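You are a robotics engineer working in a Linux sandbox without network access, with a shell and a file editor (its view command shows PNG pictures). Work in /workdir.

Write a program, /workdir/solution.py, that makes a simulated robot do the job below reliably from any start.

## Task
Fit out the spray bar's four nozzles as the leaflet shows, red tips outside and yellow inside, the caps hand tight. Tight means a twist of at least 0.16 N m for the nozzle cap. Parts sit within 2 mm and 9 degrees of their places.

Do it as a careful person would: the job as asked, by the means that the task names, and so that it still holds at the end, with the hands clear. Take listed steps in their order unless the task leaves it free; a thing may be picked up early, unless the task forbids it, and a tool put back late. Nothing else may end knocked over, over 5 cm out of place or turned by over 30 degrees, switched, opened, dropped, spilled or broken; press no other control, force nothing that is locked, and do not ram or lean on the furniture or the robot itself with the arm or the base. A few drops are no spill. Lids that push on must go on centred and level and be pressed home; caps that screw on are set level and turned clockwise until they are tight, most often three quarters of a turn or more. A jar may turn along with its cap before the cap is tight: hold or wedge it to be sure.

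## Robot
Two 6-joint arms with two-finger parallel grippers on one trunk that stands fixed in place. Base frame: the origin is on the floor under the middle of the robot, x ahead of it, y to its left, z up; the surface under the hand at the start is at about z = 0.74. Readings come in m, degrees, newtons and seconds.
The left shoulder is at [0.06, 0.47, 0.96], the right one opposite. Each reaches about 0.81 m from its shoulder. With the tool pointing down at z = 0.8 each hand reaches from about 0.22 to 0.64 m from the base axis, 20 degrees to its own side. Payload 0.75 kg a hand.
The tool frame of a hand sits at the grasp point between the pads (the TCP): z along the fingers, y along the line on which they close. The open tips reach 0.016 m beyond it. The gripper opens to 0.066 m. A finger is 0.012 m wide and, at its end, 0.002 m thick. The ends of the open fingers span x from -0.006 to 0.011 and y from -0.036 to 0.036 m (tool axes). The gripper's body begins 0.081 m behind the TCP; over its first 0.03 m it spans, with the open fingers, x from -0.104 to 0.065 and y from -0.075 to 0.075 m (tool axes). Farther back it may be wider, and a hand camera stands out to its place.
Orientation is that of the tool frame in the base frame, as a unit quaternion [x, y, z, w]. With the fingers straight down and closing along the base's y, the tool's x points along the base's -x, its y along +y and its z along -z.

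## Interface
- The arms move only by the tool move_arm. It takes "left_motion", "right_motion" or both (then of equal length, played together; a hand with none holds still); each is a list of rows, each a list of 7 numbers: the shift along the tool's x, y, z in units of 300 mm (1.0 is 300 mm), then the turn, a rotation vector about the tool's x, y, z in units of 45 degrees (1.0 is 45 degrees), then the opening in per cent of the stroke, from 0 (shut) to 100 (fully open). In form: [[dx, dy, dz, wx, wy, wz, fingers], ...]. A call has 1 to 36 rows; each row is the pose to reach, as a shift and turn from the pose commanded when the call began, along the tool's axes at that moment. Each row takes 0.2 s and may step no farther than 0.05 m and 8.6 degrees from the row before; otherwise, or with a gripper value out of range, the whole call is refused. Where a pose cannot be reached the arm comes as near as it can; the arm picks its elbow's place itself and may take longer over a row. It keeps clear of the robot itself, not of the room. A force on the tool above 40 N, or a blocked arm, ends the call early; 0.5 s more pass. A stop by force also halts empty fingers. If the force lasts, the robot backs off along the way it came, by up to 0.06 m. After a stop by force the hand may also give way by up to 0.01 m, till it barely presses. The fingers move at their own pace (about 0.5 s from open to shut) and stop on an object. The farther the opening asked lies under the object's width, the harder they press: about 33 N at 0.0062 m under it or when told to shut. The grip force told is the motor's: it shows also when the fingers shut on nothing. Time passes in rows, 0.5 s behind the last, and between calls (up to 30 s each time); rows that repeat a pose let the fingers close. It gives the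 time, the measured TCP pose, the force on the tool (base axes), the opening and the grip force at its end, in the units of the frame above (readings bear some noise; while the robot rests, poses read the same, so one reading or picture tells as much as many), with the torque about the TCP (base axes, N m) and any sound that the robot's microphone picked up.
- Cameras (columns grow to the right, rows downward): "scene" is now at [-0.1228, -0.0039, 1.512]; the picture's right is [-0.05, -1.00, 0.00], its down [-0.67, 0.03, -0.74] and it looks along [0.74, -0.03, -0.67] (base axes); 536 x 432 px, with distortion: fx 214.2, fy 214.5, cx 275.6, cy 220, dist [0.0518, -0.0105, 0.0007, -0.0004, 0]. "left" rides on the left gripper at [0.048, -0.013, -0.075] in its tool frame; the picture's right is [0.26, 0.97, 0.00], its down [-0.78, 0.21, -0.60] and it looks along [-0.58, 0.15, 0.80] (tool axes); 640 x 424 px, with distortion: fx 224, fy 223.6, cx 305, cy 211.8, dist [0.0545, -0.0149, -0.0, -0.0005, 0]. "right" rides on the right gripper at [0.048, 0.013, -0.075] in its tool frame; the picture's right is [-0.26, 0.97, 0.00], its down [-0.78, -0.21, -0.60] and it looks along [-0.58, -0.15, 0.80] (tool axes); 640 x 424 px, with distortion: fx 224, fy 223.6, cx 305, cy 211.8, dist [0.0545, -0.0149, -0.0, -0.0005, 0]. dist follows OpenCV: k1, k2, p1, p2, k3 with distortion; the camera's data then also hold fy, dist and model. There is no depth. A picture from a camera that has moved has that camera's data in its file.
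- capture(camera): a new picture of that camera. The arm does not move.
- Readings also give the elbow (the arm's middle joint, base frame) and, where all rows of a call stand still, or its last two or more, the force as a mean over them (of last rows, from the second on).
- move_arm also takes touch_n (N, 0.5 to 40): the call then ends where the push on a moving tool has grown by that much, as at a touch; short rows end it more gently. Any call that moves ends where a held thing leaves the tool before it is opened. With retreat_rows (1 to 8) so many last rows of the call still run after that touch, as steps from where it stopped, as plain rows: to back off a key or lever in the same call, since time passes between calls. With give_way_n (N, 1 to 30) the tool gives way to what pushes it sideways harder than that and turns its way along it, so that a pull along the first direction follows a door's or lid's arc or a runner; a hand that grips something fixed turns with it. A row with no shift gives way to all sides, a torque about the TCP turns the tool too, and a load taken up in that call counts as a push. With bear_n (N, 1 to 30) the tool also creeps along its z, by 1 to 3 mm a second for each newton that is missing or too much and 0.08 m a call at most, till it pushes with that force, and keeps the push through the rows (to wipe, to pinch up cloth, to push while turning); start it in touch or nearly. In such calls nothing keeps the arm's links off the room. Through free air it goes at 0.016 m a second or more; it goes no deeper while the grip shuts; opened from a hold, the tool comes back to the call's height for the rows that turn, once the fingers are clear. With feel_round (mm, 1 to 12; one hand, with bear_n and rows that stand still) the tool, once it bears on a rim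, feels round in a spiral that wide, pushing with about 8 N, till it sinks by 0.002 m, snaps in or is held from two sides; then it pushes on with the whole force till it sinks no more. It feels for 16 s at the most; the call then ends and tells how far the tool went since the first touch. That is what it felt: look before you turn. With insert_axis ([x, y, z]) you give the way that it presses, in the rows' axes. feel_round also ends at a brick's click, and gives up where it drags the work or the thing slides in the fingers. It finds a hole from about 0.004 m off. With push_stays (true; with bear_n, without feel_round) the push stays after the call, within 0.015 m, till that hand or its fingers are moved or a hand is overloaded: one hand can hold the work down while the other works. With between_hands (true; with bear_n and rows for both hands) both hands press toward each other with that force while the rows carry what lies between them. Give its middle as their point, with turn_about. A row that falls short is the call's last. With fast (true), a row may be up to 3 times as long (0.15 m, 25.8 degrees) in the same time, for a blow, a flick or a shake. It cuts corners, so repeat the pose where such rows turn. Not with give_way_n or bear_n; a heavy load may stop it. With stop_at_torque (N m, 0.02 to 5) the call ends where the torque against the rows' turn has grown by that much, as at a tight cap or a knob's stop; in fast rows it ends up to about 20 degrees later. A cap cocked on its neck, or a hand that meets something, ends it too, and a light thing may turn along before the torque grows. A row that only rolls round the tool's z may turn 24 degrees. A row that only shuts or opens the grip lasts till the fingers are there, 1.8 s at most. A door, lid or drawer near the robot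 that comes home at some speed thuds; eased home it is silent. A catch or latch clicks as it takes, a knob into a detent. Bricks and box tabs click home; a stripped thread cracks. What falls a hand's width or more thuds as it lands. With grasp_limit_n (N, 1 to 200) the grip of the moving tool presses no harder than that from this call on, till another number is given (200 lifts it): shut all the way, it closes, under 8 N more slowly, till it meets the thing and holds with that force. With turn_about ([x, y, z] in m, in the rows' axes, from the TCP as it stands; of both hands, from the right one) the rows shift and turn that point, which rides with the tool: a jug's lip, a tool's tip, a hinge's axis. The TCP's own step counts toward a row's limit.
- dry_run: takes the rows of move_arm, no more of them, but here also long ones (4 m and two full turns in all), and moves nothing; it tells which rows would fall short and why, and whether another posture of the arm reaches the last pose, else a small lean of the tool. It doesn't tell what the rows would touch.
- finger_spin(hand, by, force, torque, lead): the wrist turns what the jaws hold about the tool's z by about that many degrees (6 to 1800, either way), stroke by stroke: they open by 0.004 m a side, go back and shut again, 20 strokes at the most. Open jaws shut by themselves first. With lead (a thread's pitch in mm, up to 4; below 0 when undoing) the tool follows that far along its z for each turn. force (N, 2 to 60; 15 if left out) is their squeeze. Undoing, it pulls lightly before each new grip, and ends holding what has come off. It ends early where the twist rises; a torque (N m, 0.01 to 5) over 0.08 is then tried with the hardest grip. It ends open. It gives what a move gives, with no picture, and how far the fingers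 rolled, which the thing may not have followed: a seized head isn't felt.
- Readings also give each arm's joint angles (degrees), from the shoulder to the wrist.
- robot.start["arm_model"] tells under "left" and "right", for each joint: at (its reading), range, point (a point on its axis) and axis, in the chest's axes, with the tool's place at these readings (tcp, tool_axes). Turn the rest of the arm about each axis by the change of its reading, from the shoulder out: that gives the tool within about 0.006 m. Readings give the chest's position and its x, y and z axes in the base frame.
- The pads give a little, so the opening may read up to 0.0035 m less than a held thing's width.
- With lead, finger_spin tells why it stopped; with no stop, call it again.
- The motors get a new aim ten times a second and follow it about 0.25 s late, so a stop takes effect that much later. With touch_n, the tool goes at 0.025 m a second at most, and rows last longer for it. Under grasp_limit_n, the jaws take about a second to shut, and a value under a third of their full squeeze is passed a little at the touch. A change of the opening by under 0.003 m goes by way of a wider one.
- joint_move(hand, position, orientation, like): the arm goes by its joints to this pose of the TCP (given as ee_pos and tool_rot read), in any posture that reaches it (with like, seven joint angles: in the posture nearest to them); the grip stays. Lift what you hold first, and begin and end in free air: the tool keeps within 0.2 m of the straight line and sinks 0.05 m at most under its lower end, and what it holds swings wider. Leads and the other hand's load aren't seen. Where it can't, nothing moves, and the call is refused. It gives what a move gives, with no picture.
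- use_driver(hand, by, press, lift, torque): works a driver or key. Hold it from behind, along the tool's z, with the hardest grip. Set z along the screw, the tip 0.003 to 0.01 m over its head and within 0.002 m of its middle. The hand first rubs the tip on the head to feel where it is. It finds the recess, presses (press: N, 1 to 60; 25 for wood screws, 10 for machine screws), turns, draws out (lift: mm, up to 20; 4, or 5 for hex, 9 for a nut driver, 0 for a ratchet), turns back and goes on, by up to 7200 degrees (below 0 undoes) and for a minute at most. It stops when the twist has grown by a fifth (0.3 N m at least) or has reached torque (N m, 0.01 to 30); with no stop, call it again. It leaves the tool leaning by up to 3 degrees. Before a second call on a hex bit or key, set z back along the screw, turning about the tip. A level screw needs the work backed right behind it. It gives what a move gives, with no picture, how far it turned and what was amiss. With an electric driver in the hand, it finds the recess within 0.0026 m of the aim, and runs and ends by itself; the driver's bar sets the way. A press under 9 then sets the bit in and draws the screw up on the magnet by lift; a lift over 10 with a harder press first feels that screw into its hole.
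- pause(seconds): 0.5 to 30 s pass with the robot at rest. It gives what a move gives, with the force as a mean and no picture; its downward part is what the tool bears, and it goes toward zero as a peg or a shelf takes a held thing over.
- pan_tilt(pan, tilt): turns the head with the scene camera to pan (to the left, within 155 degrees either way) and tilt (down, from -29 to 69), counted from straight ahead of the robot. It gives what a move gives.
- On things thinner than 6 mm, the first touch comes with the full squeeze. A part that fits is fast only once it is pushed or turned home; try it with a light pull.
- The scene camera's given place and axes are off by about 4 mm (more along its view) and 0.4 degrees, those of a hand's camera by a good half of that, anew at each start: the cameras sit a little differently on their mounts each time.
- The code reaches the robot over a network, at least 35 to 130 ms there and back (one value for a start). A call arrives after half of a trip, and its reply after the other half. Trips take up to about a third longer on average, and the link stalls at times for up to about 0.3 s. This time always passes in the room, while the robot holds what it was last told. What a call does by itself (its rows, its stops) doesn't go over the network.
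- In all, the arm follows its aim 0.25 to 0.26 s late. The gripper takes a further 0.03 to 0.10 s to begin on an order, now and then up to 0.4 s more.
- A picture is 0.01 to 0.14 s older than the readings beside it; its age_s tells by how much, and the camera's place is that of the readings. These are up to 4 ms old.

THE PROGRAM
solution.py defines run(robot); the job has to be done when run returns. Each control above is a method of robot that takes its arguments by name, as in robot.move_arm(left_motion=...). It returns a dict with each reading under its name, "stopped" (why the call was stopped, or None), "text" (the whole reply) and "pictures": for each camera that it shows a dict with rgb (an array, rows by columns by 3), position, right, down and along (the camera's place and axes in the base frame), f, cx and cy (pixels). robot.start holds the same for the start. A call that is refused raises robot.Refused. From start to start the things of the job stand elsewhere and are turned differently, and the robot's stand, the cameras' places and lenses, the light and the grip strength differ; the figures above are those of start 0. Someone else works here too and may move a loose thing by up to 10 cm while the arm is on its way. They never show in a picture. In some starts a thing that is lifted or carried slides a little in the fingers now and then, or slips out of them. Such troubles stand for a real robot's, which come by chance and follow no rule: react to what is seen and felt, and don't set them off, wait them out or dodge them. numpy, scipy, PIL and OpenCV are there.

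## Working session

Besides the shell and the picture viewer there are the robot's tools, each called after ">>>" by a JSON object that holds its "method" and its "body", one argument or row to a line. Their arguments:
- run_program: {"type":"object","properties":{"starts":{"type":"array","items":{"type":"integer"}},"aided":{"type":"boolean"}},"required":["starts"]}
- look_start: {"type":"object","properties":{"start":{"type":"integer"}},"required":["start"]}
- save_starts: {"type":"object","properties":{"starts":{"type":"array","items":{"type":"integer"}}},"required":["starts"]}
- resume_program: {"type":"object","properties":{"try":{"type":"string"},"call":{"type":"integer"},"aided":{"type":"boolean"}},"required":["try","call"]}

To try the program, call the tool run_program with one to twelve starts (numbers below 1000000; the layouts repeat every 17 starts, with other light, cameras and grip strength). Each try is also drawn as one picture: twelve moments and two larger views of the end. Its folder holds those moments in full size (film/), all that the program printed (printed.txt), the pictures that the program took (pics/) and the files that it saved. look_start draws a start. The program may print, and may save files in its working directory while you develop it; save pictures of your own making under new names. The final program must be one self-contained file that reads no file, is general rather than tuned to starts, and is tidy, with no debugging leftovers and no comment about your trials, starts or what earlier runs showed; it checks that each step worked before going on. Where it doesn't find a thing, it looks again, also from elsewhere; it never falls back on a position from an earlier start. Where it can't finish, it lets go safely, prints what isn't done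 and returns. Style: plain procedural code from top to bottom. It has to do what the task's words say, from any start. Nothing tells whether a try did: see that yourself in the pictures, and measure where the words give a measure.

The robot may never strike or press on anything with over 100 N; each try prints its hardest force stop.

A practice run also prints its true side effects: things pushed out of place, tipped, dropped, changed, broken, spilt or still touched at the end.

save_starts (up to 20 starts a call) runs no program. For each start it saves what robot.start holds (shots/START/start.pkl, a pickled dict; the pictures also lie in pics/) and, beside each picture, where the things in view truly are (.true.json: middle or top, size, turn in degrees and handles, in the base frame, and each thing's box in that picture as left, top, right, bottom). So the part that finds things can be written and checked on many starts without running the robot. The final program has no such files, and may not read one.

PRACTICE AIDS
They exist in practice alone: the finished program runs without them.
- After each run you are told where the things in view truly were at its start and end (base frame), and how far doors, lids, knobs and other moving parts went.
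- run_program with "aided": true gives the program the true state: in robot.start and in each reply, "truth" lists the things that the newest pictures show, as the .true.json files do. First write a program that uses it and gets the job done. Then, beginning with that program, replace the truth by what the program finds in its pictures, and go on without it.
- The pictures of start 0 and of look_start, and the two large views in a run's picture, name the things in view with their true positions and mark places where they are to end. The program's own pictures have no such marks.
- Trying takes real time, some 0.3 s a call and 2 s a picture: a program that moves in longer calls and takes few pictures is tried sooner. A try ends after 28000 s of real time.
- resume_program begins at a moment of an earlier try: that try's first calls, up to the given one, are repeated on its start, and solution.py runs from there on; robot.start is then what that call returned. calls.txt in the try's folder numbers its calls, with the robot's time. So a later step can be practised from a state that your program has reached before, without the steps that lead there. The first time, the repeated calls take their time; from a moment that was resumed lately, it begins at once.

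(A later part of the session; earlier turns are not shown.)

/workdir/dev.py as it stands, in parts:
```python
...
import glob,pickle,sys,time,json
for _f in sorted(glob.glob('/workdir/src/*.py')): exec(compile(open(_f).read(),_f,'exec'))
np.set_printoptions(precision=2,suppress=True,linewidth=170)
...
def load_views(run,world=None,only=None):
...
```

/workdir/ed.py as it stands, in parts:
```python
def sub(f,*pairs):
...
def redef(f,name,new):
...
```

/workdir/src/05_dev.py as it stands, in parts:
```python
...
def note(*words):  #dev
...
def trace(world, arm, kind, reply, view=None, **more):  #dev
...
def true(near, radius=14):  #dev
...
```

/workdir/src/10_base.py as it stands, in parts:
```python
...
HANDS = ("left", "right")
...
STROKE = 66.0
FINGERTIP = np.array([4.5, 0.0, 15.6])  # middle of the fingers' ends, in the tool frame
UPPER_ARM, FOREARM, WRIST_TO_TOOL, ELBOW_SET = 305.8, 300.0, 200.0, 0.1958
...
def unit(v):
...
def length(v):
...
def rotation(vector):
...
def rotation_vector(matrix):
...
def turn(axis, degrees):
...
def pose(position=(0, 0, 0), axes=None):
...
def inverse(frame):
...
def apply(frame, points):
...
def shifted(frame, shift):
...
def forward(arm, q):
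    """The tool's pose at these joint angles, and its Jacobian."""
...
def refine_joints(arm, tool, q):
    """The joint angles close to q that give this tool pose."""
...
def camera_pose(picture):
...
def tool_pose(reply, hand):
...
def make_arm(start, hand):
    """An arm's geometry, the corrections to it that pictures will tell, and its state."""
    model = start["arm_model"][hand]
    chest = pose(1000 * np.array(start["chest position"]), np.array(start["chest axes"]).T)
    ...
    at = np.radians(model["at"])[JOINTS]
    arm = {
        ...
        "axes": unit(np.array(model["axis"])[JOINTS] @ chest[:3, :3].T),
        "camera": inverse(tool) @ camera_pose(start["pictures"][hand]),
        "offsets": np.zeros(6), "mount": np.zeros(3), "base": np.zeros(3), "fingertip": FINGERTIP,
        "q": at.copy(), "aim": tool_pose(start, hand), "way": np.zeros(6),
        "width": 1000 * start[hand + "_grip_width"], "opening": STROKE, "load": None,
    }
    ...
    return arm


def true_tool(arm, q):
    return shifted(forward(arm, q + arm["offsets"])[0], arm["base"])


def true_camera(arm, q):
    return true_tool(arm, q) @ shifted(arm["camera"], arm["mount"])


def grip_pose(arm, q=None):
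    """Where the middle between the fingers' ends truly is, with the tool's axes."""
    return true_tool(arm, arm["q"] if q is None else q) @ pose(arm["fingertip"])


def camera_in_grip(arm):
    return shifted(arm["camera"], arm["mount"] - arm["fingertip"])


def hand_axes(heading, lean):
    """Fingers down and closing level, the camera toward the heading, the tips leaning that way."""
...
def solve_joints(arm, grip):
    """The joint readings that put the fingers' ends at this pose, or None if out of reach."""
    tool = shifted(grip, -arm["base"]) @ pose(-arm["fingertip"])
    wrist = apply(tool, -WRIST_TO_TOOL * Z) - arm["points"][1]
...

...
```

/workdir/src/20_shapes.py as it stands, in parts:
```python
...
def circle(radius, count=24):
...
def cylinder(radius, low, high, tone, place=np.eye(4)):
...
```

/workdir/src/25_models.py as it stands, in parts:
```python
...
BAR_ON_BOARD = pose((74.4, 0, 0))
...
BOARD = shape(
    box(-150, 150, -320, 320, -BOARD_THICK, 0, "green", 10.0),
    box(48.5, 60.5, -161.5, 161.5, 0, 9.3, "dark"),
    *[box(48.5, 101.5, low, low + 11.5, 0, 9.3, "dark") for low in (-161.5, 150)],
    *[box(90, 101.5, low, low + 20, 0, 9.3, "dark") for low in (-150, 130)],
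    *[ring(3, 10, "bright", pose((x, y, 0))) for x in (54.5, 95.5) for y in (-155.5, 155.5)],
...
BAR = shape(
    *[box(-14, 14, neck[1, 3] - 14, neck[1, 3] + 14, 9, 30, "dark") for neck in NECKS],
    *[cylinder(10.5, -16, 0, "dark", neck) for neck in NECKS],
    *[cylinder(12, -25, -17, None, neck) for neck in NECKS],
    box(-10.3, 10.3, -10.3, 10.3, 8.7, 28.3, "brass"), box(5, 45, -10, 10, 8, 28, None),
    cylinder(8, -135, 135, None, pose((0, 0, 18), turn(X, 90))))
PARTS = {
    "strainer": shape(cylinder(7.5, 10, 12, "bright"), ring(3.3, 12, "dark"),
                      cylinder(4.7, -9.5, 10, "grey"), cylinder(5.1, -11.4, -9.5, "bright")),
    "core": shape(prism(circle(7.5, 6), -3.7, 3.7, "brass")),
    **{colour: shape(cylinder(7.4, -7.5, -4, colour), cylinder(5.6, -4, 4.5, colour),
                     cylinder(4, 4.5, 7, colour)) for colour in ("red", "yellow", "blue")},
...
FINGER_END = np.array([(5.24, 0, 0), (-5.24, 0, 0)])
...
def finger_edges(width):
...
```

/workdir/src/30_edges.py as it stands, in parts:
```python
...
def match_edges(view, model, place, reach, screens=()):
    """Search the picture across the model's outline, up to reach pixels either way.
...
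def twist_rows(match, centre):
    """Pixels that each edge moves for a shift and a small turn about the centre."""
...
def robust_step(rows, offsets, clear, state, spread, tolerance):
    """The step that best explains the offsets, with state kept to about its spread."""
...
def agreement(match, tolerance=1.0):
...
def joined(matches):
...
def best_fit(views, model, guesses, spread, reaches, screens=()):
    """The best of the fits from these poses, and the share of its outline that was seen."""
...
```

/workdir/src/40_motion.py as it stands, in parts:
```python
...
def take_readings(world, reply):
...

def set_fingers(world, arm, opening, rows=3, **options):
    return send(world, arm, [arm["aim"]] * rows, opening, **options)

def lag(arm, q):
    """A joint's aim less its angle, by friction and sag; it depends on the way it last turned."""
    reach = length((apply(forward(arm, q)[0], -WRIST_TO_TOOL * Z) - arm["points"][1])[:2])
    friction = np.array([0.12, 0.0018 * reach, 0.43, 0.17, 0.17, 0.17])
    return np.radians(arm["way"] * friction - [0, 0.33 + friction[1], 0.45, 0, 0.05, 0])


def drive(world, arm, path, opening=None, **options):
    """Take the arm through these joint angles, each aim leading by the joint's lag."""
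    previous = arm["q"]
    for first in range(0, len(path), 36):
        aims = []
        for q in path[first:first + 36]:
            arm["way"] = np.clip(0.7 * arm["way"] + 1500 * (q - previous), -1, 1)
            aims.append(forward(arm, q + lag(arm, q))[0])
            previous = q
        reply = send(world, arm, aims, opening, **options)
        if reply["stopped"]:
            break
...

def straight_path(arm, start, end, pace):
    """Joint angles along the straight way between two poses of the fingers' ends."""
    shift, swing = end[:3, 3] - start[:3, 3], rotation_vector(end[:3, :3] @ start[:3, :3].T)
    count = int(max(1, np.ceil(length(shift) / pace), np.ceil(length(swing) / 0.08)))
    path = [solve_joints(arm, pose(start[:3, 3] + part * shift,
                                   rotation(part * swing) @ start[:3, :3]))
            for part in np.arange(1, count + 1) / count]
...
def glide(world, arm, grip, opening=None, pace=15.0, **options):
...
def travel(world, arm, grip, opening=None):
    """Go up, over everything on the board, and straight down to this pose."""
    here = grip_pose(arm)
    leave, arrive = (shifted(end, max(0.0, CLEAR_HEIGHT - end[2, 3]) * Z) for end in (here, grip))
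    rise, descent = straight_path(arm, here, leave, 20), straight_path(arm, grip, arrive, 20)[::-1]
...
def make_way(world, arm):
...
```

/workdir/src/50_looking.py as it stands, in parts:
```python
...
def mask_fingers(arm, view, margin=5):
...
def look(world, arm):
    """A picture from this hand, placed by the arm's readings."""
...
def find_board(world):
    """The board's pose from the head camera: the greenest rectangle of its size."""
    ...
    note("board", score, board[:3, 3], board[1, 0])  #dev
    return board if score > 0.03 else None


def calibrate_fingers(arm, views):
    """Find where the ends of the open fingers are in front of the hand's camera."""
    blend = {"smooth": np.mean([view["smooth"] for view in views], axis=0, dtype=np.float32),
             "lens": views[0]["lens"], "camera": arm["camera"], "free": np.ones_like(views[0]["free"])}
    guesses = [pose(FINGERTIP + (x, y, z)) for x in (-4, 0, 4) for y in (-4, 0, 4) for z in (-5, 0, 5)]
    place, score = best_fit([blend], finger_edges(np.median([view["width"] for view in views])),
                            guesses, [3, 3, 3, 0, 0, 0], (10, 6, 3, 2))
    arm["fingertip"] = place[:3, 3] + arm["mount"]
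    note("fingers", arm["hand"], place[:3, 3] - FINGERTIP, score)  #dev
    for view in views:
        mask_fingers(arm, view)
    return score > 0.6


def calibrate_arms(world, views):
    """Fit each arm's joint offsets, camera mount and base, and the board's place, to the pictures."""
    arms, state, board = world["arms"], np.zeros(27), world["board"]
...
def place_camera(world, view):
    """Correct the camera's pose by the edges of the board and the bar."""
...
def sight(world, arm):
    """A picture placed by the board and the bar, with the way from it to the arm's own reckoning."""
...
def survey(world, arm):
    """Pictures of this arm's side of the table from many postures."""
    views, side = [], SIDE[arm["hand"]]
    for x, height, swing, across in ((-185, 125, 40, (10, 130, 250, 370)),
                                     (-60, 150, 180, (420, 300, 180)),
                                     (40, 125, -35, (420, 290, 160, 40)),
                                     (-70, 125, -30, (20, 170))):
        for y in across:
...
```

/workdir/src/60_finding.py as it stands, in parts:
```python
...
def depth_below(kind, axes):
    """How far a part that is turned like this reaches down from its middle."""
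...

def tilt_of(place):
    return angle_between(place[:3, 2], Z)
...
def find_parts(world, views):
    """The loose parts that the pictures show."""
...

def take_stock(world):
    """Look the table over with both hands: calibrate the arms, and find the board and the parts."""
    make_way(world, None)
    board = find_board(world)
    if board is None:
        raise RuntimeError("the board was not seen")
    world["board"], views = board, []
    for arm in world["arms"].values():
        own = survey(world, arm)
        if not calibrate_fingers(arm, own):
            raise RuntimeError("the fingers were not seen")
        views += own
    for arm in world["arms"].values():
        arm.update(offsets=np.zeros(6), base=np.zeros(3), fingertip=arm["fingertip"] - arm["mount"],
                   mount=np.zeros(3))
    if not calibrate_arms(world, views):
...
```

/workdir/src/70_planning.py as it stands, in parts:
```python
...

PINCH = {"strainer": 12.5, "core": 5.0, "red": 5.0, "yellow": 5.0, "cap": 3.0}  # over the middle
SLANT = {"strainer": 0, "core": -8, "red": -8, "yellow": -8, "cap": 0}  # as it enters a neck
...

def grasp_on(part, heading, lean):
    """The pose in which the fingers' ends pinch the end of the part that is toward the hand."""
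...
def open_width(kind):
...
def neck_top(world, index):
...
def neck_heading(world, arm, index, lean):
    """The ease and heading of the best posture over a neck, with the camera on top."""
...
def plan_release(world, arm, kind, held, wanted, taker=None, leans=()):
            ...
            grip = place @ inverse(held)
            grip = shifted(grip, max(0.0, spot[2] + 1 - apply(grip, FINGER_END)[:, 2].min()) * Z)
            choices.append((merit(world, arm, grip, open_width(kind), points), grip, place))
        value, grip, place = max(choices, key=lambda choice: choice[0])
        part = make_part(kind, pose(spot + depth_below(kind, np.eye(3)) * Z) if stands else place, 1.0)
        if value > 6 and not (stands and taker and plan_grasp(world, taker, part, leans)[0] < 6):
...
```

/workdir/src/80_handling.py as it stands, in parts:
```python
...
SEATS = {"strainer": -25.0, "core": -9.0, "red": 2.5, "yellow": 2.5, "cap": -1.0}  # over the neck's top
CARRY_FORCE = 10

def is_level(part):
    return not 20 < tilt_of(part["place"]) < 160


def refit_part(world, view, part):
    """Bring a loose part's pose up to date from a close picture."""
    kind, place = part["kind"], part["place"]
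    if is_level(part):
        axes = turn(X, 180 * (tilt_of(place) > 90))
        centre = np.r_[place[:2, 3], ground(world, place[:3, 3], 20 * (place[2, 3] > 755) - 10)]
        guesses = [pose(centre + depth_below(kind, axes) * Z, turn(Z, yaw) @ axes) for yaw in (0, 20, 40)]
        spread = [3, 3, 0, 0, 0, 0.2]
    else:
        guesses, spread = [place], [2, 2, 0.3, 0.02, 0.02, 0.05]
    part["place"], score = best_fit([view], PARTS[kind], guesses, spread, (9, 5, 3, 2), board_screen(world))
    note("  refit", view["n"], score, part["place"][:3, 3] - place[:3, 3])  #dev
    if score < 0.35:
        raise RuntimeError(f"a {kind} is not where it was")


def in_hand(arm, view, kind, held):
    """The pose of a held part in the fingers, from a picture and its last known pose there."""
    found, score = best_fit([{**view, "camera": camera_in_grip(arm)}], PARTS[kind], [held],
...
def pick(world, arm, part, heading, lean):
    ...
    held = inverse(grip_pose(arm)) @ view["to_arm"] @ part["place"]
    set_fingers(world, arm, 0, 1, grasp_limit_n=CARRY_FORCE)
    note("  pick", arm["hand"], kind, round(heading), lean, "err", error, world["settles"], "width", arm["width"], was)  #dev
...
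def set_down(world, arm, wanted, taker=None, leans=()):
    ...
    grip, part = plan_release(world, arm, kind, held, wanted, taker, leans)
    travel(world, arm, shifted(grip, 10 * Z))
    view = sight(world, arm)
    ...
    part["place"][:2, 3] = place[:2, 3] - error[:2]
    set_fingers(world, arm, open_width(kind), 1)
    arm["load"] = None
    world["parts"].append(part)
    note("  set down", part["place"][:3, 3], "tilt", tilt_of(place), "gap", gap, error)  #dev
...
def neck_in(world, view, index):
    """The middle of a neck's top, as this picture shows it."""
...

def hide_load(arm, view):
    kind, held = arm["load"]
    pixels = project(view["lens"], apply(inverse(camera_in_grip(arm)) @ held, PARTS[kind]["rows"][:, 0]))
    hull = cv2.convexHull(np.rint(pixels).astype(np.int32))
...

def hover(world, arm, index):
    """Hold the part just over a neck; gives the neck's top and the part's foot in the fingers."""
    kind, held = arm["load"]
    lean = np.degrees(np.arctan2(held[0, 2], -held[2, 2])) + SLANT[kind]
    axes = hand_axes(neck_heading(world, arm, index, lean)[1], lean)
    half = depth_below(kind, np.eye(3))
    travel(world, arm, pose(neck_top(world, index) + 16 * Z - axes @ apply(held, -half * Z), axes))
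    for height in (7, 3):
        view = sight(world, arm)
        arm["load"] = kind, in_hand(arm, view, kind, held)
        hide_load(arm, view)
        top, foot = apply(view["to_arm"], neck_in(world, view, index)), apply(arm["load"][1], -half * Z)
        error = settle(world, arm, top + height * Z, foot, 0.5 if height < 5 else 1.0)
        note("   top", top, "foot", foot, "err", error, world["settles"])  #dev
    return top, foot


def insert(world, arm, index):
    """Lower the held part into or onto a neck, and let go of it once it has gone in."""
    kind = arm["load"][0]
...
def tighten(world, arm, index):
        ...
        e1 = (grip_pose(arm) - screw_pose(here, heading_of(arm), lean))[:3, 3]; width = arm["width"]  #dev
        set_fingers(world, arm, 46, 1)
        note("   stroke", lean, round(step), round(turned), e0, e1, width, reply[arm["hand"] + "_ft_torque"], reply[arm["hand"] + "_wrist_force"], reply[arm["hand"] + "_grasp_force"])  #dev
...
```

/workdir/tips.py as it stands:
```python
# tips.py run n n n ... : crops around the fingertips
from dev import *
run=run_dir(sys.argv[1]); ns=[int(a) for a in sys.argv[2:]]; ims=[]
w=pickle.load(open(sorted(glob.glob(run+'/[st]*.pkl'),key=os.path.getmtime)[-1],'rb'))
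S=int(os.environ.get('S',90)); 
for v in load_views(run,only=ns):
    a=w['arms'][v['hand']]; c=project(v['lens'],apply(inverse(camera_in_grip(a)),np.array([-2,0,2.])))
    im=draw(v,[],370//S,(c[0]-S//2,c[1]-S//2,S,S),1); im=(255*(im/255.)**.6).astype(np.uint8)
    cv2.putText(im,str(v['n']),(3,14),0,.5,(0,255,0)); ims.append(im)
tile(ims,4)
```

```bash
cd /workdir
python3 - <<'EOF'
from ed import *
f='src/10_base.py'
sub(f,('FINGERTIP = np.array([4.5, 0.0, 15.6])','FINGERTIP = np.array([3.2, 0.0, 15.8])'),
('''        "camera": inverse(tool) @ camera_pose(start["pictures"][hand]),
        "offsets": np.zeros(6), "mount": np.zeros(3), "base": np.zeros(3), "fingertip": FINGERTIP,
        "q": at.copy(), "aim": tool_pose(start, hand), "way": np.zeros(6),''','''        "camera": inverse(tool @ pose(FINGERTIP)) @ camera_pose(start["pictures"][hand]),
        "base": np.eye(4), "offsets": np.zeros(6), "end": pose(FINGERTIP),
        "q": at.copy(), "aim": tool_pose(start, hand), "way": np.zeros(6), "sag": 0.0,'''),
('shifted(grip, -arm["base"]) @ pose(-arm["fingertip"])','inverse(arm["base"]) @ grip @ inverse(arm["end"])'))
redef(f,'true_tool',''); redef(f,'true_camera',''); redef(f,'camera_in_grip','''
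def true_camera(arm, q):
    return grip_pose(arm, q) @ arm["camera"]
''')
redef(f,'grip_pose','''
def grip_pose(arm, q=None):
    """Where the middle between the fingers' ends truly is, with the tool's axes."""
    q = arm["q"] if q is None else q
    return arm["base"] @ forward(arm, q + arm["offsets"])[0] @ arm["end"]
''')
import glob
for g in glob.glob('src/*.py')+['tips.py']:
    s=open(g).read(); open(g,'w').write(s.replace('camera_in_grip(arm)','arm["camera"]').replace('camera_in_grip(a)','a["camera"]'))
f='src/50_looking.py'
redef(f,'calibrate_fingers','''
def calibrate_fingers(arm, views):
    """Find where the hand's camera sits from where it sees the ends of the open fingers."""
    blend = {"smooth": sum(view["smooth"] / np.float32(len(views)) for view in views),
             "lens": views[0]["lens"], "camera": arm["camera"],
             "free": np.ones_like(views[0]["free"])}
    guesses = [pose((x, y, z)) for x in (-4, 0, 4) for y in (-4, 0, 4) for z in (-5, 0, 5)]
    place, score = best_fit([blend], finger_edges(np.median([view["width"] for view in views])),
                            guesses, [3, 3, 3, 0, 0, 0], (10, 6, 3, 2))
    note("fingers", arm["hand"], place[:3, 3], score)  #dev
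    if score < 0.6:
        raise RuntimeError("the fingers were not seen")
    arm["camera"] = inverse(place) @ arm["camera"]
    for view in views:
        mask_fingers(arm, view)
''')
redef(f,'calibrate_arms','''
def arm_rows(arm, q, match):
    """Pixels that edges move with errors in the arm's base, its joints and its hand."""
    tool, jacobian = forward(arm, q + arm["offsets"])
    grip = grip_pose(arm, q)
    return -np.c_[twist_rows(match, arm["points"][1]), twist_rows(match, tool[:3, 3]) @ jacobian,
                  twist_rows(match, grip[:3, 3]) @ block_diag(grip[:3, :3], grip[:3, :3])]


def calibrate_arms(world, views):
    """Fit the errors in each arm's geometry, and the board's place, to the pictures."""
    state, board = np.zeros(39), world["board"]
    spread = ([1.5] * 3 + [0.01] * 3 + [0.05] * 6 + [1] * 3 + [0.005] * 3) * 2 + [4, 4, 0.01]
    for reach in (36, 24, 14, 9, 6, 4, 3, 3, None):
        for arm, errors in zip(world["arms"].values(), state[:36].reshape(2, 6, 3)):
            shoulder = arm["points"][1]
            arm["base"] = pose(shoulder + errors[0], rotation(errors[1])) @ pose(-shoulder)
            arm["offsets"] = errors[2:4].flatten()
            arm["end"] = pose(FINGERTIP + errors[4], rotation(errors[5]))
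        world["board"] = pose(board[:3, 3] + (*state[36:38], 0),
                              rotation(state[38] * Z) @ board[:3, :3])
        world["bar"] = world["board"] @ BAR_ON_BOARD
        if reach is None:
            break
        rows, matches = [], []
        for view in views:
            arm, column = world["arms"][view["hand"]], 18 * HANDS.index(view["hand"])
            view["camera"] = true_camera(arm, view["q"])
            for model, place in ((BOARD, world["board"]), (BAR, world["bar"])):
                match = match_edges(view, model, place, reach)
                match["clear"] *= (reach < 10) | (model["tone"][match["chosen"]] == "green")
                block = np.zeros((len(match["offset"]), len(state)))
                block[:, column:column + 18] = arm_rows(arm, view["q"], match)
                block[:, 36:] = twist_rows(match, world["board"][:3, 3])[:, [0, 1, 5]]
                rows.append(block)
                matches.append(match)
        match = joined(matches)
        state += robust_step(np.vstack(rows), match["offset"], 0.6 / reach * match["clear"], state,
                             spread, reach / 3)
    note("calibration", (state * (([1] * 3 + [57.3] * 9 + [1] * 3 + [57.3] * 3) * 2 + [1, 1, 57.3])).round(1), agreement(match, 2).mean(), agreement(match, .7).mean())  #dev
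    if agreement(match, 2).mean() < 0.35:
        raise RuntimeError("the pictures do not fit the board")
''')
sub(f,('((-185, 125, 40, (10, 130, 250, 370)),','((-185, 125, 40, (-110, 10, 130, 250, 370)),'),('(-70, 125, -30, (20, 170))','(-70, 125, -30, (-100, 20, 170))'))
redef('src/60_finding.py','take_stock','''
def take_stock(world):
    """Look the table over with both hands: calibrate the arms, find the board and the parts."""
    make_way(world, None)
    world["board"], views = find_board(world), []
    for arm in world["arms"].values():
        own = survey(world, arm)
        calibrate_fingers(arm, own)
        views += own
    calibrate_arms(world, views)
    for view in views:
        place_camera(world, view)
    world["parts"] = find_parts(world, views)
    note("parts", *["%s %.2f t%d" % (p["kind"][:3], p["score"], tilt_of(p["place"])) for p in world["parts"]])  #dev
''')
sub(f,('    return board if score > 0.03 else None','    if score < 0.03:\n        raise RuntimeError("the board was not seen")\n    return board'))

f='src/40_motion.py'
redef(f,'send','''
def between(start, end, shift_step, turn_step):
    """Evenly spaced poses that lead from one pose to another."""
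    shift, swing = end[:3, 3] - start[:3, 3], rotation_vector(end[:3, :3] @ start[:3, :3].T)
    count = int(np.ceil(max(1, length(shift) / shift_step, length(swing) / turn_step)))
    return [pose(start[:3, 3] + part * shift, rotation(part * swing) @ start[:3, :3])
            for part in np.arange(1, count + 1) / count]


def send(world, arm, aims, opening, **options):
    """Command these tool poses, one after the other."""
    arm["opening"] = arm["opening"] if opening is None else float(opening)
    aims = [aim for ends in zip([arm["aim"], *aims], aims) for aim in between(*ends, 48, 0.145)]
    for first in range(0, len(aims), 36):
        batch = aims[first:first + 36]
        rows = [[*(step[:3, 3] / 300).round(8).tolist(),
                 *(np.degrees(rotation_vector(step[:3, :3])) / 45).round(8).tolist(),
                 100 * arm["opening"] / STROKE] for step in inverse(arm["aim"]) @ np.array(batch)]
        reply = world["robot"].move_arm(**{arm["hand"] + "_motion": rows}, **options)
        take_readings(world, reply)
        arm["aim"] = tool_pose(reply, arm["hand"]) if reply["stopped"] else batch[-1]
        trace(world, arm, "move", reply, options=options)  #dev
        if reply["stopped"] and "stop_at_torque" in options:
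            break
        if reply["stopped"]:
            raise RuntimeError(f"the {arm['hand']} arm was stopped: {reply['stopped']}")
    return reply
''')
redef(f,'set_fingers','''
def set_fingers(world, arm, opening, **options):
    send(world, arm, [arm["aim"]], opening, **options)
''')
redef(f,'lag','''
def lag(arm, q):
    """A joint's aim less its angle, by friction and sag; it depends on the way it last turned."""
    reach = length((apply(forward(arm, q)[0], -WRIST_TO_TOOL * Z) - arm["points"][1])[:2])
    friction = np.array([0.12, 0.0018 * reach, 0.43, 0.17, 0.17, 0.17])
    return np.radians(arm["way"] * friction - [0, 0.33 + friction[1] + arm["sag"], 0.45, 0, 0.05, 0])
''')
redef(f,'drive','''
def drive(world, arm, path, opening=None, **options):
    """Take the arm through these joint angles, each aim leading by the joint's lag."""
    if any(q is None for q in path):
        raise RuntimeError(f"a pose is out of the {arm['hand']} arm's reach")
    aims = []
    for previous, q in zip([arm["q"], *path], path):
        arm["way"] = np.clip(0.7 * arm["way"] + 1500 * (q - previous), -1, 1)
        aims.append(forward(arm, q + lag(arm, q))[0])
    return send(world, arm, aims, opening, **options)
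''')
redef(f,'steered','''
def steering(arm, point):
    """Turns of the shoulder and the wrist that shift a point of the hand by 1 mm along each axis."""
    tool, jacobian = forward(arm, arm["q"] + arm["offsets"])
    lever = apply(tool @ arm["end"], point) - tool[:3, 3]
    rows = np.vstack([jacobian[:3] + np.cross(jacobian[3:].T, lever).T, jacobian[5]])
    turns = np.zeros((6, 3))
    turns[[1, 3, 4, 5]] = np.linalg.inv(rows[:, [1, 3, 4, 5]])[:, :3]
    return turns.T


def nudge(world, arm, point, shifts):
    """Take a point of the hand through small shifts. The shoulder, which sticks, never rises."""
    turns = steering(arm, point)
    steps = np.asarray(shifts) @ turns
    steps -= np.outer(np.minimum(steps[:, 1], 0) / turns[2, 1], turns[2])
    drive(world, arm, list(arm["q"] + steps))
''')
redef(f,'straight_path','''
def straight_path(arm, start, end, pace):
    """Joint angles along the straight way between two poses of the fingers' ends."""
    path = [solve_joints(arm, grip) for grip in between(start, end, pace, 0.08)]
    return [q for q in path if q is not None] or [arm["q"]]
''')
sub(f,('''    here = grip_pose(arm)
    leave, arrive''','''    if solve_joints(arm, grip) is None:
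        raise RuntimeError(f"a pose is out of the {arm['hand']} arm's reach")
    here, arm["sag"] = grip_pose(arm), 0.0
    leave, arrive'''))
redef(f,'settle','''
def settle(world, arm, goal, point=np.zeros(3), tolerance=1.0):
    """Bring a point of the hand down to the goal in small steps; gives the error that is left."""
    for tries_left in range(5, -1, -1):
        error = goal - apply(grip_pose(arm), point)
        if arm["way"][1] > 0.95:
            lead = refine_joints(arm, arm["aim"], arm["q"]) - arm["q"] - lag(arm, arm["q"])
            arm["sag"] = np.clip(arm["sag"] - np.degrees(lead[1]), -0.4, 0.5)
        if not tries_left or (length(error[:2]) < tolerance and error[2] > -1):
            world["settles"] = 5 - tries_left  #dev
            return error
        overshoot = np.clip(0.7 - 0.15 * error[2], 0.7, 2.3)
        count = 1 + int(length(error) / 3)
        nudge(world, arm, point, np.outer(np.arange(1, count + 1) / count, error + overshoot * Z))
''')
EOF
cat t2.py
```

```text
from dev import *
for s in sys.argv[1:]:
    run=f'runs/021_start{s}'; w=pickle.load(open(run+'/w0.pkl','rb')); V=load_views(run)
    for v in V: v.pop('rgb')
    for h,a in w['arms'].items(): a['base']=np.zeros(3); calibrate_fingers(a,[v for v in V if v['hand']==h])
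    calibrate_arms(w,V)
    for v in V: v['camera']=true_camera(w['arms'][v['hand']],v['q']); place_camera(w,v)
    print(s,w['board'][:3,3],np.std([v['fit'][0] for v in V],axis=0))
    pickle.dump((w,V),open(f'/tmp/sv{s}.pkl','wb'))
```

```bash
cd /workdir && python3 - <<'EOF'
from ed import *
f='src/40_motion.py'
sub(f,('def drive(world, arm, path, opening=None, **options):','def drive(world, arm, path, opening=None, sinking=False, **options):'),
('''-1, 1)
        aims.append''','''-1, 1)
        arm["way"][1] = 1 if sinking else arm["way"][1]
        aims.append'''),('drive(world, arm, list(arm["q"] + steps))','drive(world, arm, list(arm["q"] + steps), sinking=steps[-1, 1] > 0.0003)'))
f='src/70_planning.py'
sub(f,('''PINCH = {"strainer": 12.5, "core": 5.0, "red": 5.0, "yellow": 5.0, "cap": 3.0}  # over the middle''',
'''# Over a part's middle: where the fingers end if it stands, and where they pinch it if it lies.
GRIP_END = {"strainer": 8.0, "core": 1.0, "red": 0.0, "yellow": 0.0, "cap": -1.0}
PINCH = {"strainer": 10.0, "core": 1.5, "red": 1.5, "yellow": 1.5, "cap": 3.0}'''))
redef(f,'grasp_on','''
def is_level(part):
    return not 20 < tilt_of(part["place"]) < 160


def lowest_corner(grip):
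    return apply(grip, FINGER_END)[:, 2].min()


def grasp_on(part, heading, lean):
    """The pose in which the fingers' ends pinch the end of the part that is toward the hand."""
    axes, place, kind = hand_axes(heading, lean), part["place"], part["kind"]
    if is_level(part):
        return pose(place[:3, 3] + GRIP_END[kind] * Z, axes) @ pose(np.clip(lean / 4, -5, 5) * X)
    toward_hand = -np.sign(place[:3, 2] @ axes[:, 2]) * place[:3, 2]
    grip = pose(place[:3, 3] + PINCH[kind] * toward_hand, axes) @ pose(3.5 * Z)
    floor = place[2, 3] - depth_below(kind, place[:3, :3])
    return shifted(grip, max(0.0, floor + 1.3 - lowest_corner(grip)) * Z)
''')
sub(f,('spot[2] + 1 - apply(grip, FINGER_END)[:, 2].min()','spot[2] + 1 - lowest_corner(grip)'))
sub('src/25_models.py',('cylinder(5.1, -11.4, -9.5, "bright")','cylinder(5.1, -12, -9.5, "bright")'),('-3.7, 3.7','-4, 4'))
f='src/80_handling.py'
redef(f,'is_level','')
redef(f,'in_hand','''
def in_hand(arm, view):
    """The pose of the held part in the fingers, from a picture and its last known pose there."""
    kind, held = arm["load"]
    views = [{**view, "camera": arm["camera"]}]
    spread, reaches = [1.5, 0.3, 1.5, 0.03, 0.1, 0.1], (7, 4, 3, 2)
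    guesses = [held @ pose(axes=turn(Z, yaw)) for yaw in (0, 20, 40)]
    found, score = best_fit(views, PARTS[kind], guesses, spread, reaches)
    if score < 0.6:
        guesses = [pose(held[:3, 3] + (x, 0, z), turn(Y, tilt) @ held[:3, :3])
                   for x in (-5, 0, 5) for z in (-4, 4) for tilt in (-50, -25, 0, 25, 50)]
        other = best_fit(views, PARTS[kind], guesses, spread, reaches)
        found, score = other if other[1] > score + 0.12 else (found, score)
    note("  in hand", view["n"], score, (found - held)[:3, 3], "turn", np.degrees(np.cross(held[:3, 2], found[:3, 2]))[1], true((grip_pose(arm) @ held)[:3, 3]))  #dev
    line_of_sight = unit(found[:3, 3] - arm["camera"][:3, 3])
    doubtful = np.clip((found - held)[:3, 3] @ line_of_sight, -1.5, 1.5)
    return shifted(found, -doubtful * line_of_sight)
''')
redef(f,'pick','''
def feel_ground(world, arm, grip, height):
    """Touch the ground, thought to be this far under the fingers at this pose, and rise again.

    Gives how much higher it is than was thought.
    """
    glide(world, arm, shifted(grip, -(height + 8) * Z), pace=4)
    higher = lowest_corner(grip_pose(arm)) - lowest_corner(grip) + height
    note("  touch", higher)  #dev
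    return higher if abs(higher) < 4 else 0.0


def come_again(world, arm, grip, opening=None):
    """Rise, and come down to just over this pose."""
    drive(world, arm, [solve_joints(arm, shifted(grip, height * Z))
                       for height in (3, 9, 15, 18, 18.5, 15, 11, 8, 6)], opening)


def pick(world, arm, part, heading, lean):
    """Take a part and lift it. A core is so low that the height of the grasp has to be felt."""
    kind, exact = part["kind"], part["kind"] == "core" and is_level(part)
    make_way(world, arm)
    travel(world, arm, shifted(grasp_on(part, heading, lean), 26 * Z), open_width(kind) + 6)
    view = sight(world, arm)
    refit_part(world, view, part)
    grip = view["to_arm"] @ grasp_on(part, heading, lean)
    arm["opening"] = open_width(kind)
    if exact:
        level = grip[2, 3] + feel_ground(world, arm, grip, GRIP_END[kind] + half_height(kind))
        come_again(world, arm, grip)
    else:
        glide(world, arm, shifted(grip, 8 * Z), pace=4)
    for tries_left in (3, 2, 1, 0):
        view = sight(world, arm)
        refit_part(world, view, part)
        grip = view["to_arm"] @ grasp_on(part, heading, lean)
        felt = (level - grip[2, 3] if exact else 0.0) * Z
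        was = true(part["place"][:3, 3])  #dev
        error = settle(world, arm, grip[:3, 3] + felt, tolerance=1.3)
        if length(error[:2]) > 3 or error[2] < -2.5:
            raise RuntimeError(f"the fingers did not get down to a {kind}")
        note("  pick", arm["hand"], kind, round(heading), lean, "err", error, world["settles"], was)  #dev
        if not tries_left or error[2] < (1.0 if exact else 2.2):
            break
        come_again(world, arm, shifted(grip, felt))
    before = grip_pose(arm)  #dev
    set_fingers(world, arm, 0, grasp_limit_n=CARRY_FORCE)
    note("  closed", arm["width"], (grip_pose(arm) - before)[:3, 3])  #dev
    if arm["width"] < 6:
        raise RuntimeError(f"the fingers missed a {kind}")
    held = inverse(grip_pose(arm)) @ shifted(view["to_arm"], felt) @ part["place"]
    world["parts"] = [other for other in world["parts"] if other is not part]
    arm["load"] = kind, shifted(held, -held[1, 3] * Y)
    glide(world, arm, shifted(grip, 26 * Z), pace=7)
''')
sub(f,('in_hand(arm, view, kind, held)\n    gap','in_hand(arm, view)\n    gap'),('set_fingers(world, arm, open_width(kind), 1)\n    arm["load"] = None\n    world','set_fingers(world, arm, open_width(kind))\n    arm["load"] = None\n    world'),
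('shifted(grip, 10 * Z))','shifted(grip, 12 * Z))'),('set_fingers(world, arm, 0, 1, grasp','set_fingers(world, arm, 0, grasp'),('set_fingers(world, arm, 46, 1)','set_fingers(world, arm, 46)'))
redef(f,'hover','''
def hover(world, arm, index):
    """Hold the part just over a neck; gives the neck's top and the part's foot in the fingers."""
    kind, held = arm["load"]
    lean = np.degrees(np.arctan2(held[0, 2], -held[2, 2])) + SLANT[kind]
    axes = hand_axes(neck_heading(world, arm, index, lean)[1], lean)
    foot = apply(held, -half_height(kind) * Z)
    travel(world, arm, pose(neck_top(world, index) + 20 * Z - axes @ foot, axes))
    for height in (9, 3.5):
        view = sight(world, arm)
        held = in_hand(arm, view)
        hide_load(arm, view, held)
        top = apply(view["to_arm"], neck_in(world, view, index))
        foot = apply(held, -half_height(kind) * Z)
        error = settle(world, arm, top + height * Z, foot, height / 3.5)
        note("   top", top, "foot", foot, "err", error, world["settles"])  #dev
    arm["load"] = kind, held
    return top, foot
''')
sub(f,('''def hide_load(arm, view):
    kind, held = arm["load"]
''','''def hide_load(arm, view, held):
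    kind = arm["load"][0]
'''))
redef(f,'insert','''
def lower_in(world, arm, kind, top, foot):
    """Lower the held part, circling lightly if it meets the rim; tells whether it went in.

    A slanted part dips its front edge into the bore first, and then slides ahead till it drops.
    """
    ahead = unit(grip_pose(arm)[:3, 2] * (1, 1, 0))
    axes = np.array([ahead, np.cross(Z, ahead), Z])
    depth = half_height(kind) - SEATS[kind]
    if kind in ("strainer", "core"):
        depth = lowest_corner(grip_pose(arm)) - apply(grip_pose(arm), foot)[2]
    slide = 0.8 * bool(SLANT[kind])
    for radius, slack in ((0, 1.3), (1.0, 2.0), (1.8, 2.8)):
        if radius:
            way = [(*offset, -depth - 2) for offset in [*circle(radius, 8)] * 2 + [(0, 0)] * 2]
        else:
            way = np.linspace((-slide, 0, 1.5), (slide, 0, -depth - 1), 7 + int(depth / 2))
        nudge(world, arm, foot, top - apply(grip_pose(arm), foot) + way @ axes)
        left = apply(grip_pose(arm), foot)[2] - top[2] + depth
        note("  down", kind, radius, axes @ (apply(grip_pose(arm), foot) - top), "left", left, look(world, arm)["n"], true(top))  #dev
        if left < slack + (kind == "strainer"):
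            return True
    return False


def insert(world, arm, index):
    """Bring the held part into or onto a neck, and let go of it once it has gone in."""
    kind = arm["load"][0]
    for _ in range(3):
        top, foot = hover(world, arm, index)
        above = shifted(grip_pose(arm), 8 * Z)
        if lower_in(world, arm, kind, top, foot):
            set_fingers(world, arm, arm["width"] + 5)
            arm["load"] = None
            note("  open", look(world, arm)["n"], true(top))  #dev
            glide(world, arm, above, 45, pace=5)
            note("  after", sight(world, arm)["n"], true(top))  #dev
            return True
        glide(world, arm, above, pace=4)
    return False
''')
sub('src/60_finding.py',('def tilt_of','def half_height(kind):\n    return depth_below(kind, np.eye(3))\n\n\ndef tilt_of'))
sub('src/70_planning.py',('depth_below(kind, np.eye(3))','half_height(kind)'))
open('t2.py','w').write('''from dev import *
for s in sys.argv[1:]:
    run=f'runs/021_start{s}'; w=pickle.load(open(run+'/w0.pkl','rb')); V=load_views(run)
    for v in V: v.pop('rgb')
    for h,a in w['arms'].items(): a['camera']=pose(-FINGERTIP)@a['camera']; calibrate_fingers(a,[v for v in V if v['hand']==h])
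    calibrate_arms(w,V)
    for v in V: place_camera(w,v)
    print(s,w['board'][:3,3],np.std([v['fit'][0] for v in V],axis=0))
    pickle.dump((w,V),open(f'/tmp/sv{s}.pkl','wb'))
''')
EOF
time python3 t2.py 18 19 20 21 22 23 27 32
```

```text
fingers left [-2.53  2.88  4.07] 0.96
fingers right [-2.67 -4.78  1.47] 0.96
calibration [-0.1 -0.4  0.1  0.3  0.6 -0.   0.1 -0.7  0.   0.7  0.7  0.7  0.4  0.1  0.1 -0.2  0.2  0.   0.4  0.7 -1.  -0.3  0.3  0.   0.2 -1.   0.5 -1.4  1.8 -1.6 -0.   0.3  0.4  0.1 -0.1 -0.  -1.9 -2.6 -0.2] 0.71 0.56
18 [450.06 -42.64 754.  ] [0.49 0.35 0.3  0.06 0.06 0.04]
fingers left [ 0.5  -0.53 -1.88] 0.94
fingers right [3.22 0.02 0.19] 0.88
calibration [ 0.6  0.1 -0.1  0.1  0.1  0.  -0.5 -0.1 -0.2  0.7  0.9 -1.9  0.5  0.   0.3  0.2  0.1  0.  -0.9 -1.2 -0.8 -0.1  0.3  0.   0.3 -0.5 -0.   0.4 -1.2  3.5  0.4  0.5  0.6 -0.2  0.1  0.   2.1  8.2  0.4] 0.72 0.54
19 [506.14  12.21 754.  ] [0.72 0.41 0.35 0.08 0.08 0.06]
fingers left [ 0.16 -3.28  2.81] 0.95
fingers right [ 0.64 -0.95  3.25] 0.95
calibration [ 0.1  0.6 -0.   0.3  0.   0.  -0.2 -0.4  0.3  0.6  1.1  2.2  0.4 -0.1  0.2 -0.   0.3 -0.  -0.3 -1.  -0.3 -0.3 -0.1 -0.  -0.3 -0.5  0.5  1.5  0.2 -1.8  0.4 -0.8  0.4  0.3  0.3 -0.   1.4  2.4  0.1] 0.7 0.51
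20 [501.41  10.41 754.  ] [0.52 0.55 0.27 0.09 0.07 0.09]
fingers left [-2.01 -0.78 -2.06] 0.96
fingers right [ 0.47 -0.77  2.01] 0.96
calibration [ 0.   2.6  0.   0.1  0.1  0.  -0.8 -0.3  0.1  1.9  0.6  0.9  0.2 -0.  -0.  -0.1 -0.1 -0.   0.8 -1.4  0.5 -0.1 -0.2 -0.  -0.7 -0.3  0.3  3.4 -0.2 -2.5  0.2 -0.1 -0.2  0.3  0.  -0.  -5.7 -9.   0.2] 0.7 0.55
21 [454.33  63.02 754.  ] [0.34 0.32 0.2  0.05 0.06 0.04]
fingers left [-0.27 -0.43  0.85] 0.94
fingers right [-2.67 -1.29  2.95] 0.95
calibration [-0.   1.1 -0.   0.1  0.7  0.  -1.2 -1.   0.2  2.8  1.2 -5.8  0.3  0.3  0.1 -0.  -0.1  0.1 -0.  -0.6 -1.3 -0.4 -0.   0.1  1.4 -0.4  0.1 -2.5 -1.   2.1 -0.2  0.1  0.5  0.3  0.2  0.   0.5 -3.9  0.5] 0.68 0.48
22 [504.48  12.09 754.  ] [0.45 0.45 0.33 0.07 0.05 0.07]
fingers left [1.63 0.89 1.09] 0.93
fingers right [ 4.51 -1.76  0.89] 0.97
calibration [ 0.  -0.  -0.4  0.2  0.4  0.  -0.  -0.3 -0.5  0.2  0.6  4.   0.3 -0.4  0.3  0.1 -0.1 -0.  -0.   0.1 -1.1 -0.3  0.5  0.   0.2 -0.5 -0.6 -0.3  0.7  0.7 -0.2  0.2  0.4  0.2 -0.2  0.  -0.2 -0.1  0.1] 0.71 0.55
23 [455.81 -40.08 754.  ] [0.48 0.51 0.22 0.07 0.07 0.07]
fingers left [-4.04  0.86  1.2 ] 0.97
fingers right [ 6.83  1.43 -2.91] 0.97
calibration [-0.6  0.7  0.5  0.2  0.1 -0.   1.  -0.4  0.2 -0.6 -2.1  0.2  0.4  0.  -0.  -0.2  0.2  0.   0.7  0.  -0.7 -0.4  0.5 -0.  -1.  -1.1  0.3  0.9  2.5  1.6  0.2  0.4  0.4  0.1  0.   0.  -0.8 -5.2 -0.9] 0.71 0.56
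27 [455.22  54.81 754.  ] [0.48 0.49 0.29 0.08 0.07 0.06]
fingers left [ 4.47 -0.11 -1.43] 0.96
fingers right [ 2.51 -3.17  1.22] 0.95
calibration [ 0.6  2.  -0.3  0.1  0.4  0.1 -1.9 -0.8  0.1  4.4  1.8 -0.5  0.2 -0.1  0.1 -0.1 -0.1  0.  -0.3 -2.5 -0.7 -0.2  0.  -0.  -1.  -0.5  0.   4.6 -0.3 -0.9  0.1 -0.5  0.4  0.   0.1 -0.  -2.1  3.5  0.5] 0.71 0.54
32 [453.86 -36.54 754.  ] [0.36 0.47 0.29 0.08 0.07 0.06]
real	0m28.233s
user	0m27.853s
sys	0m0.309s
```

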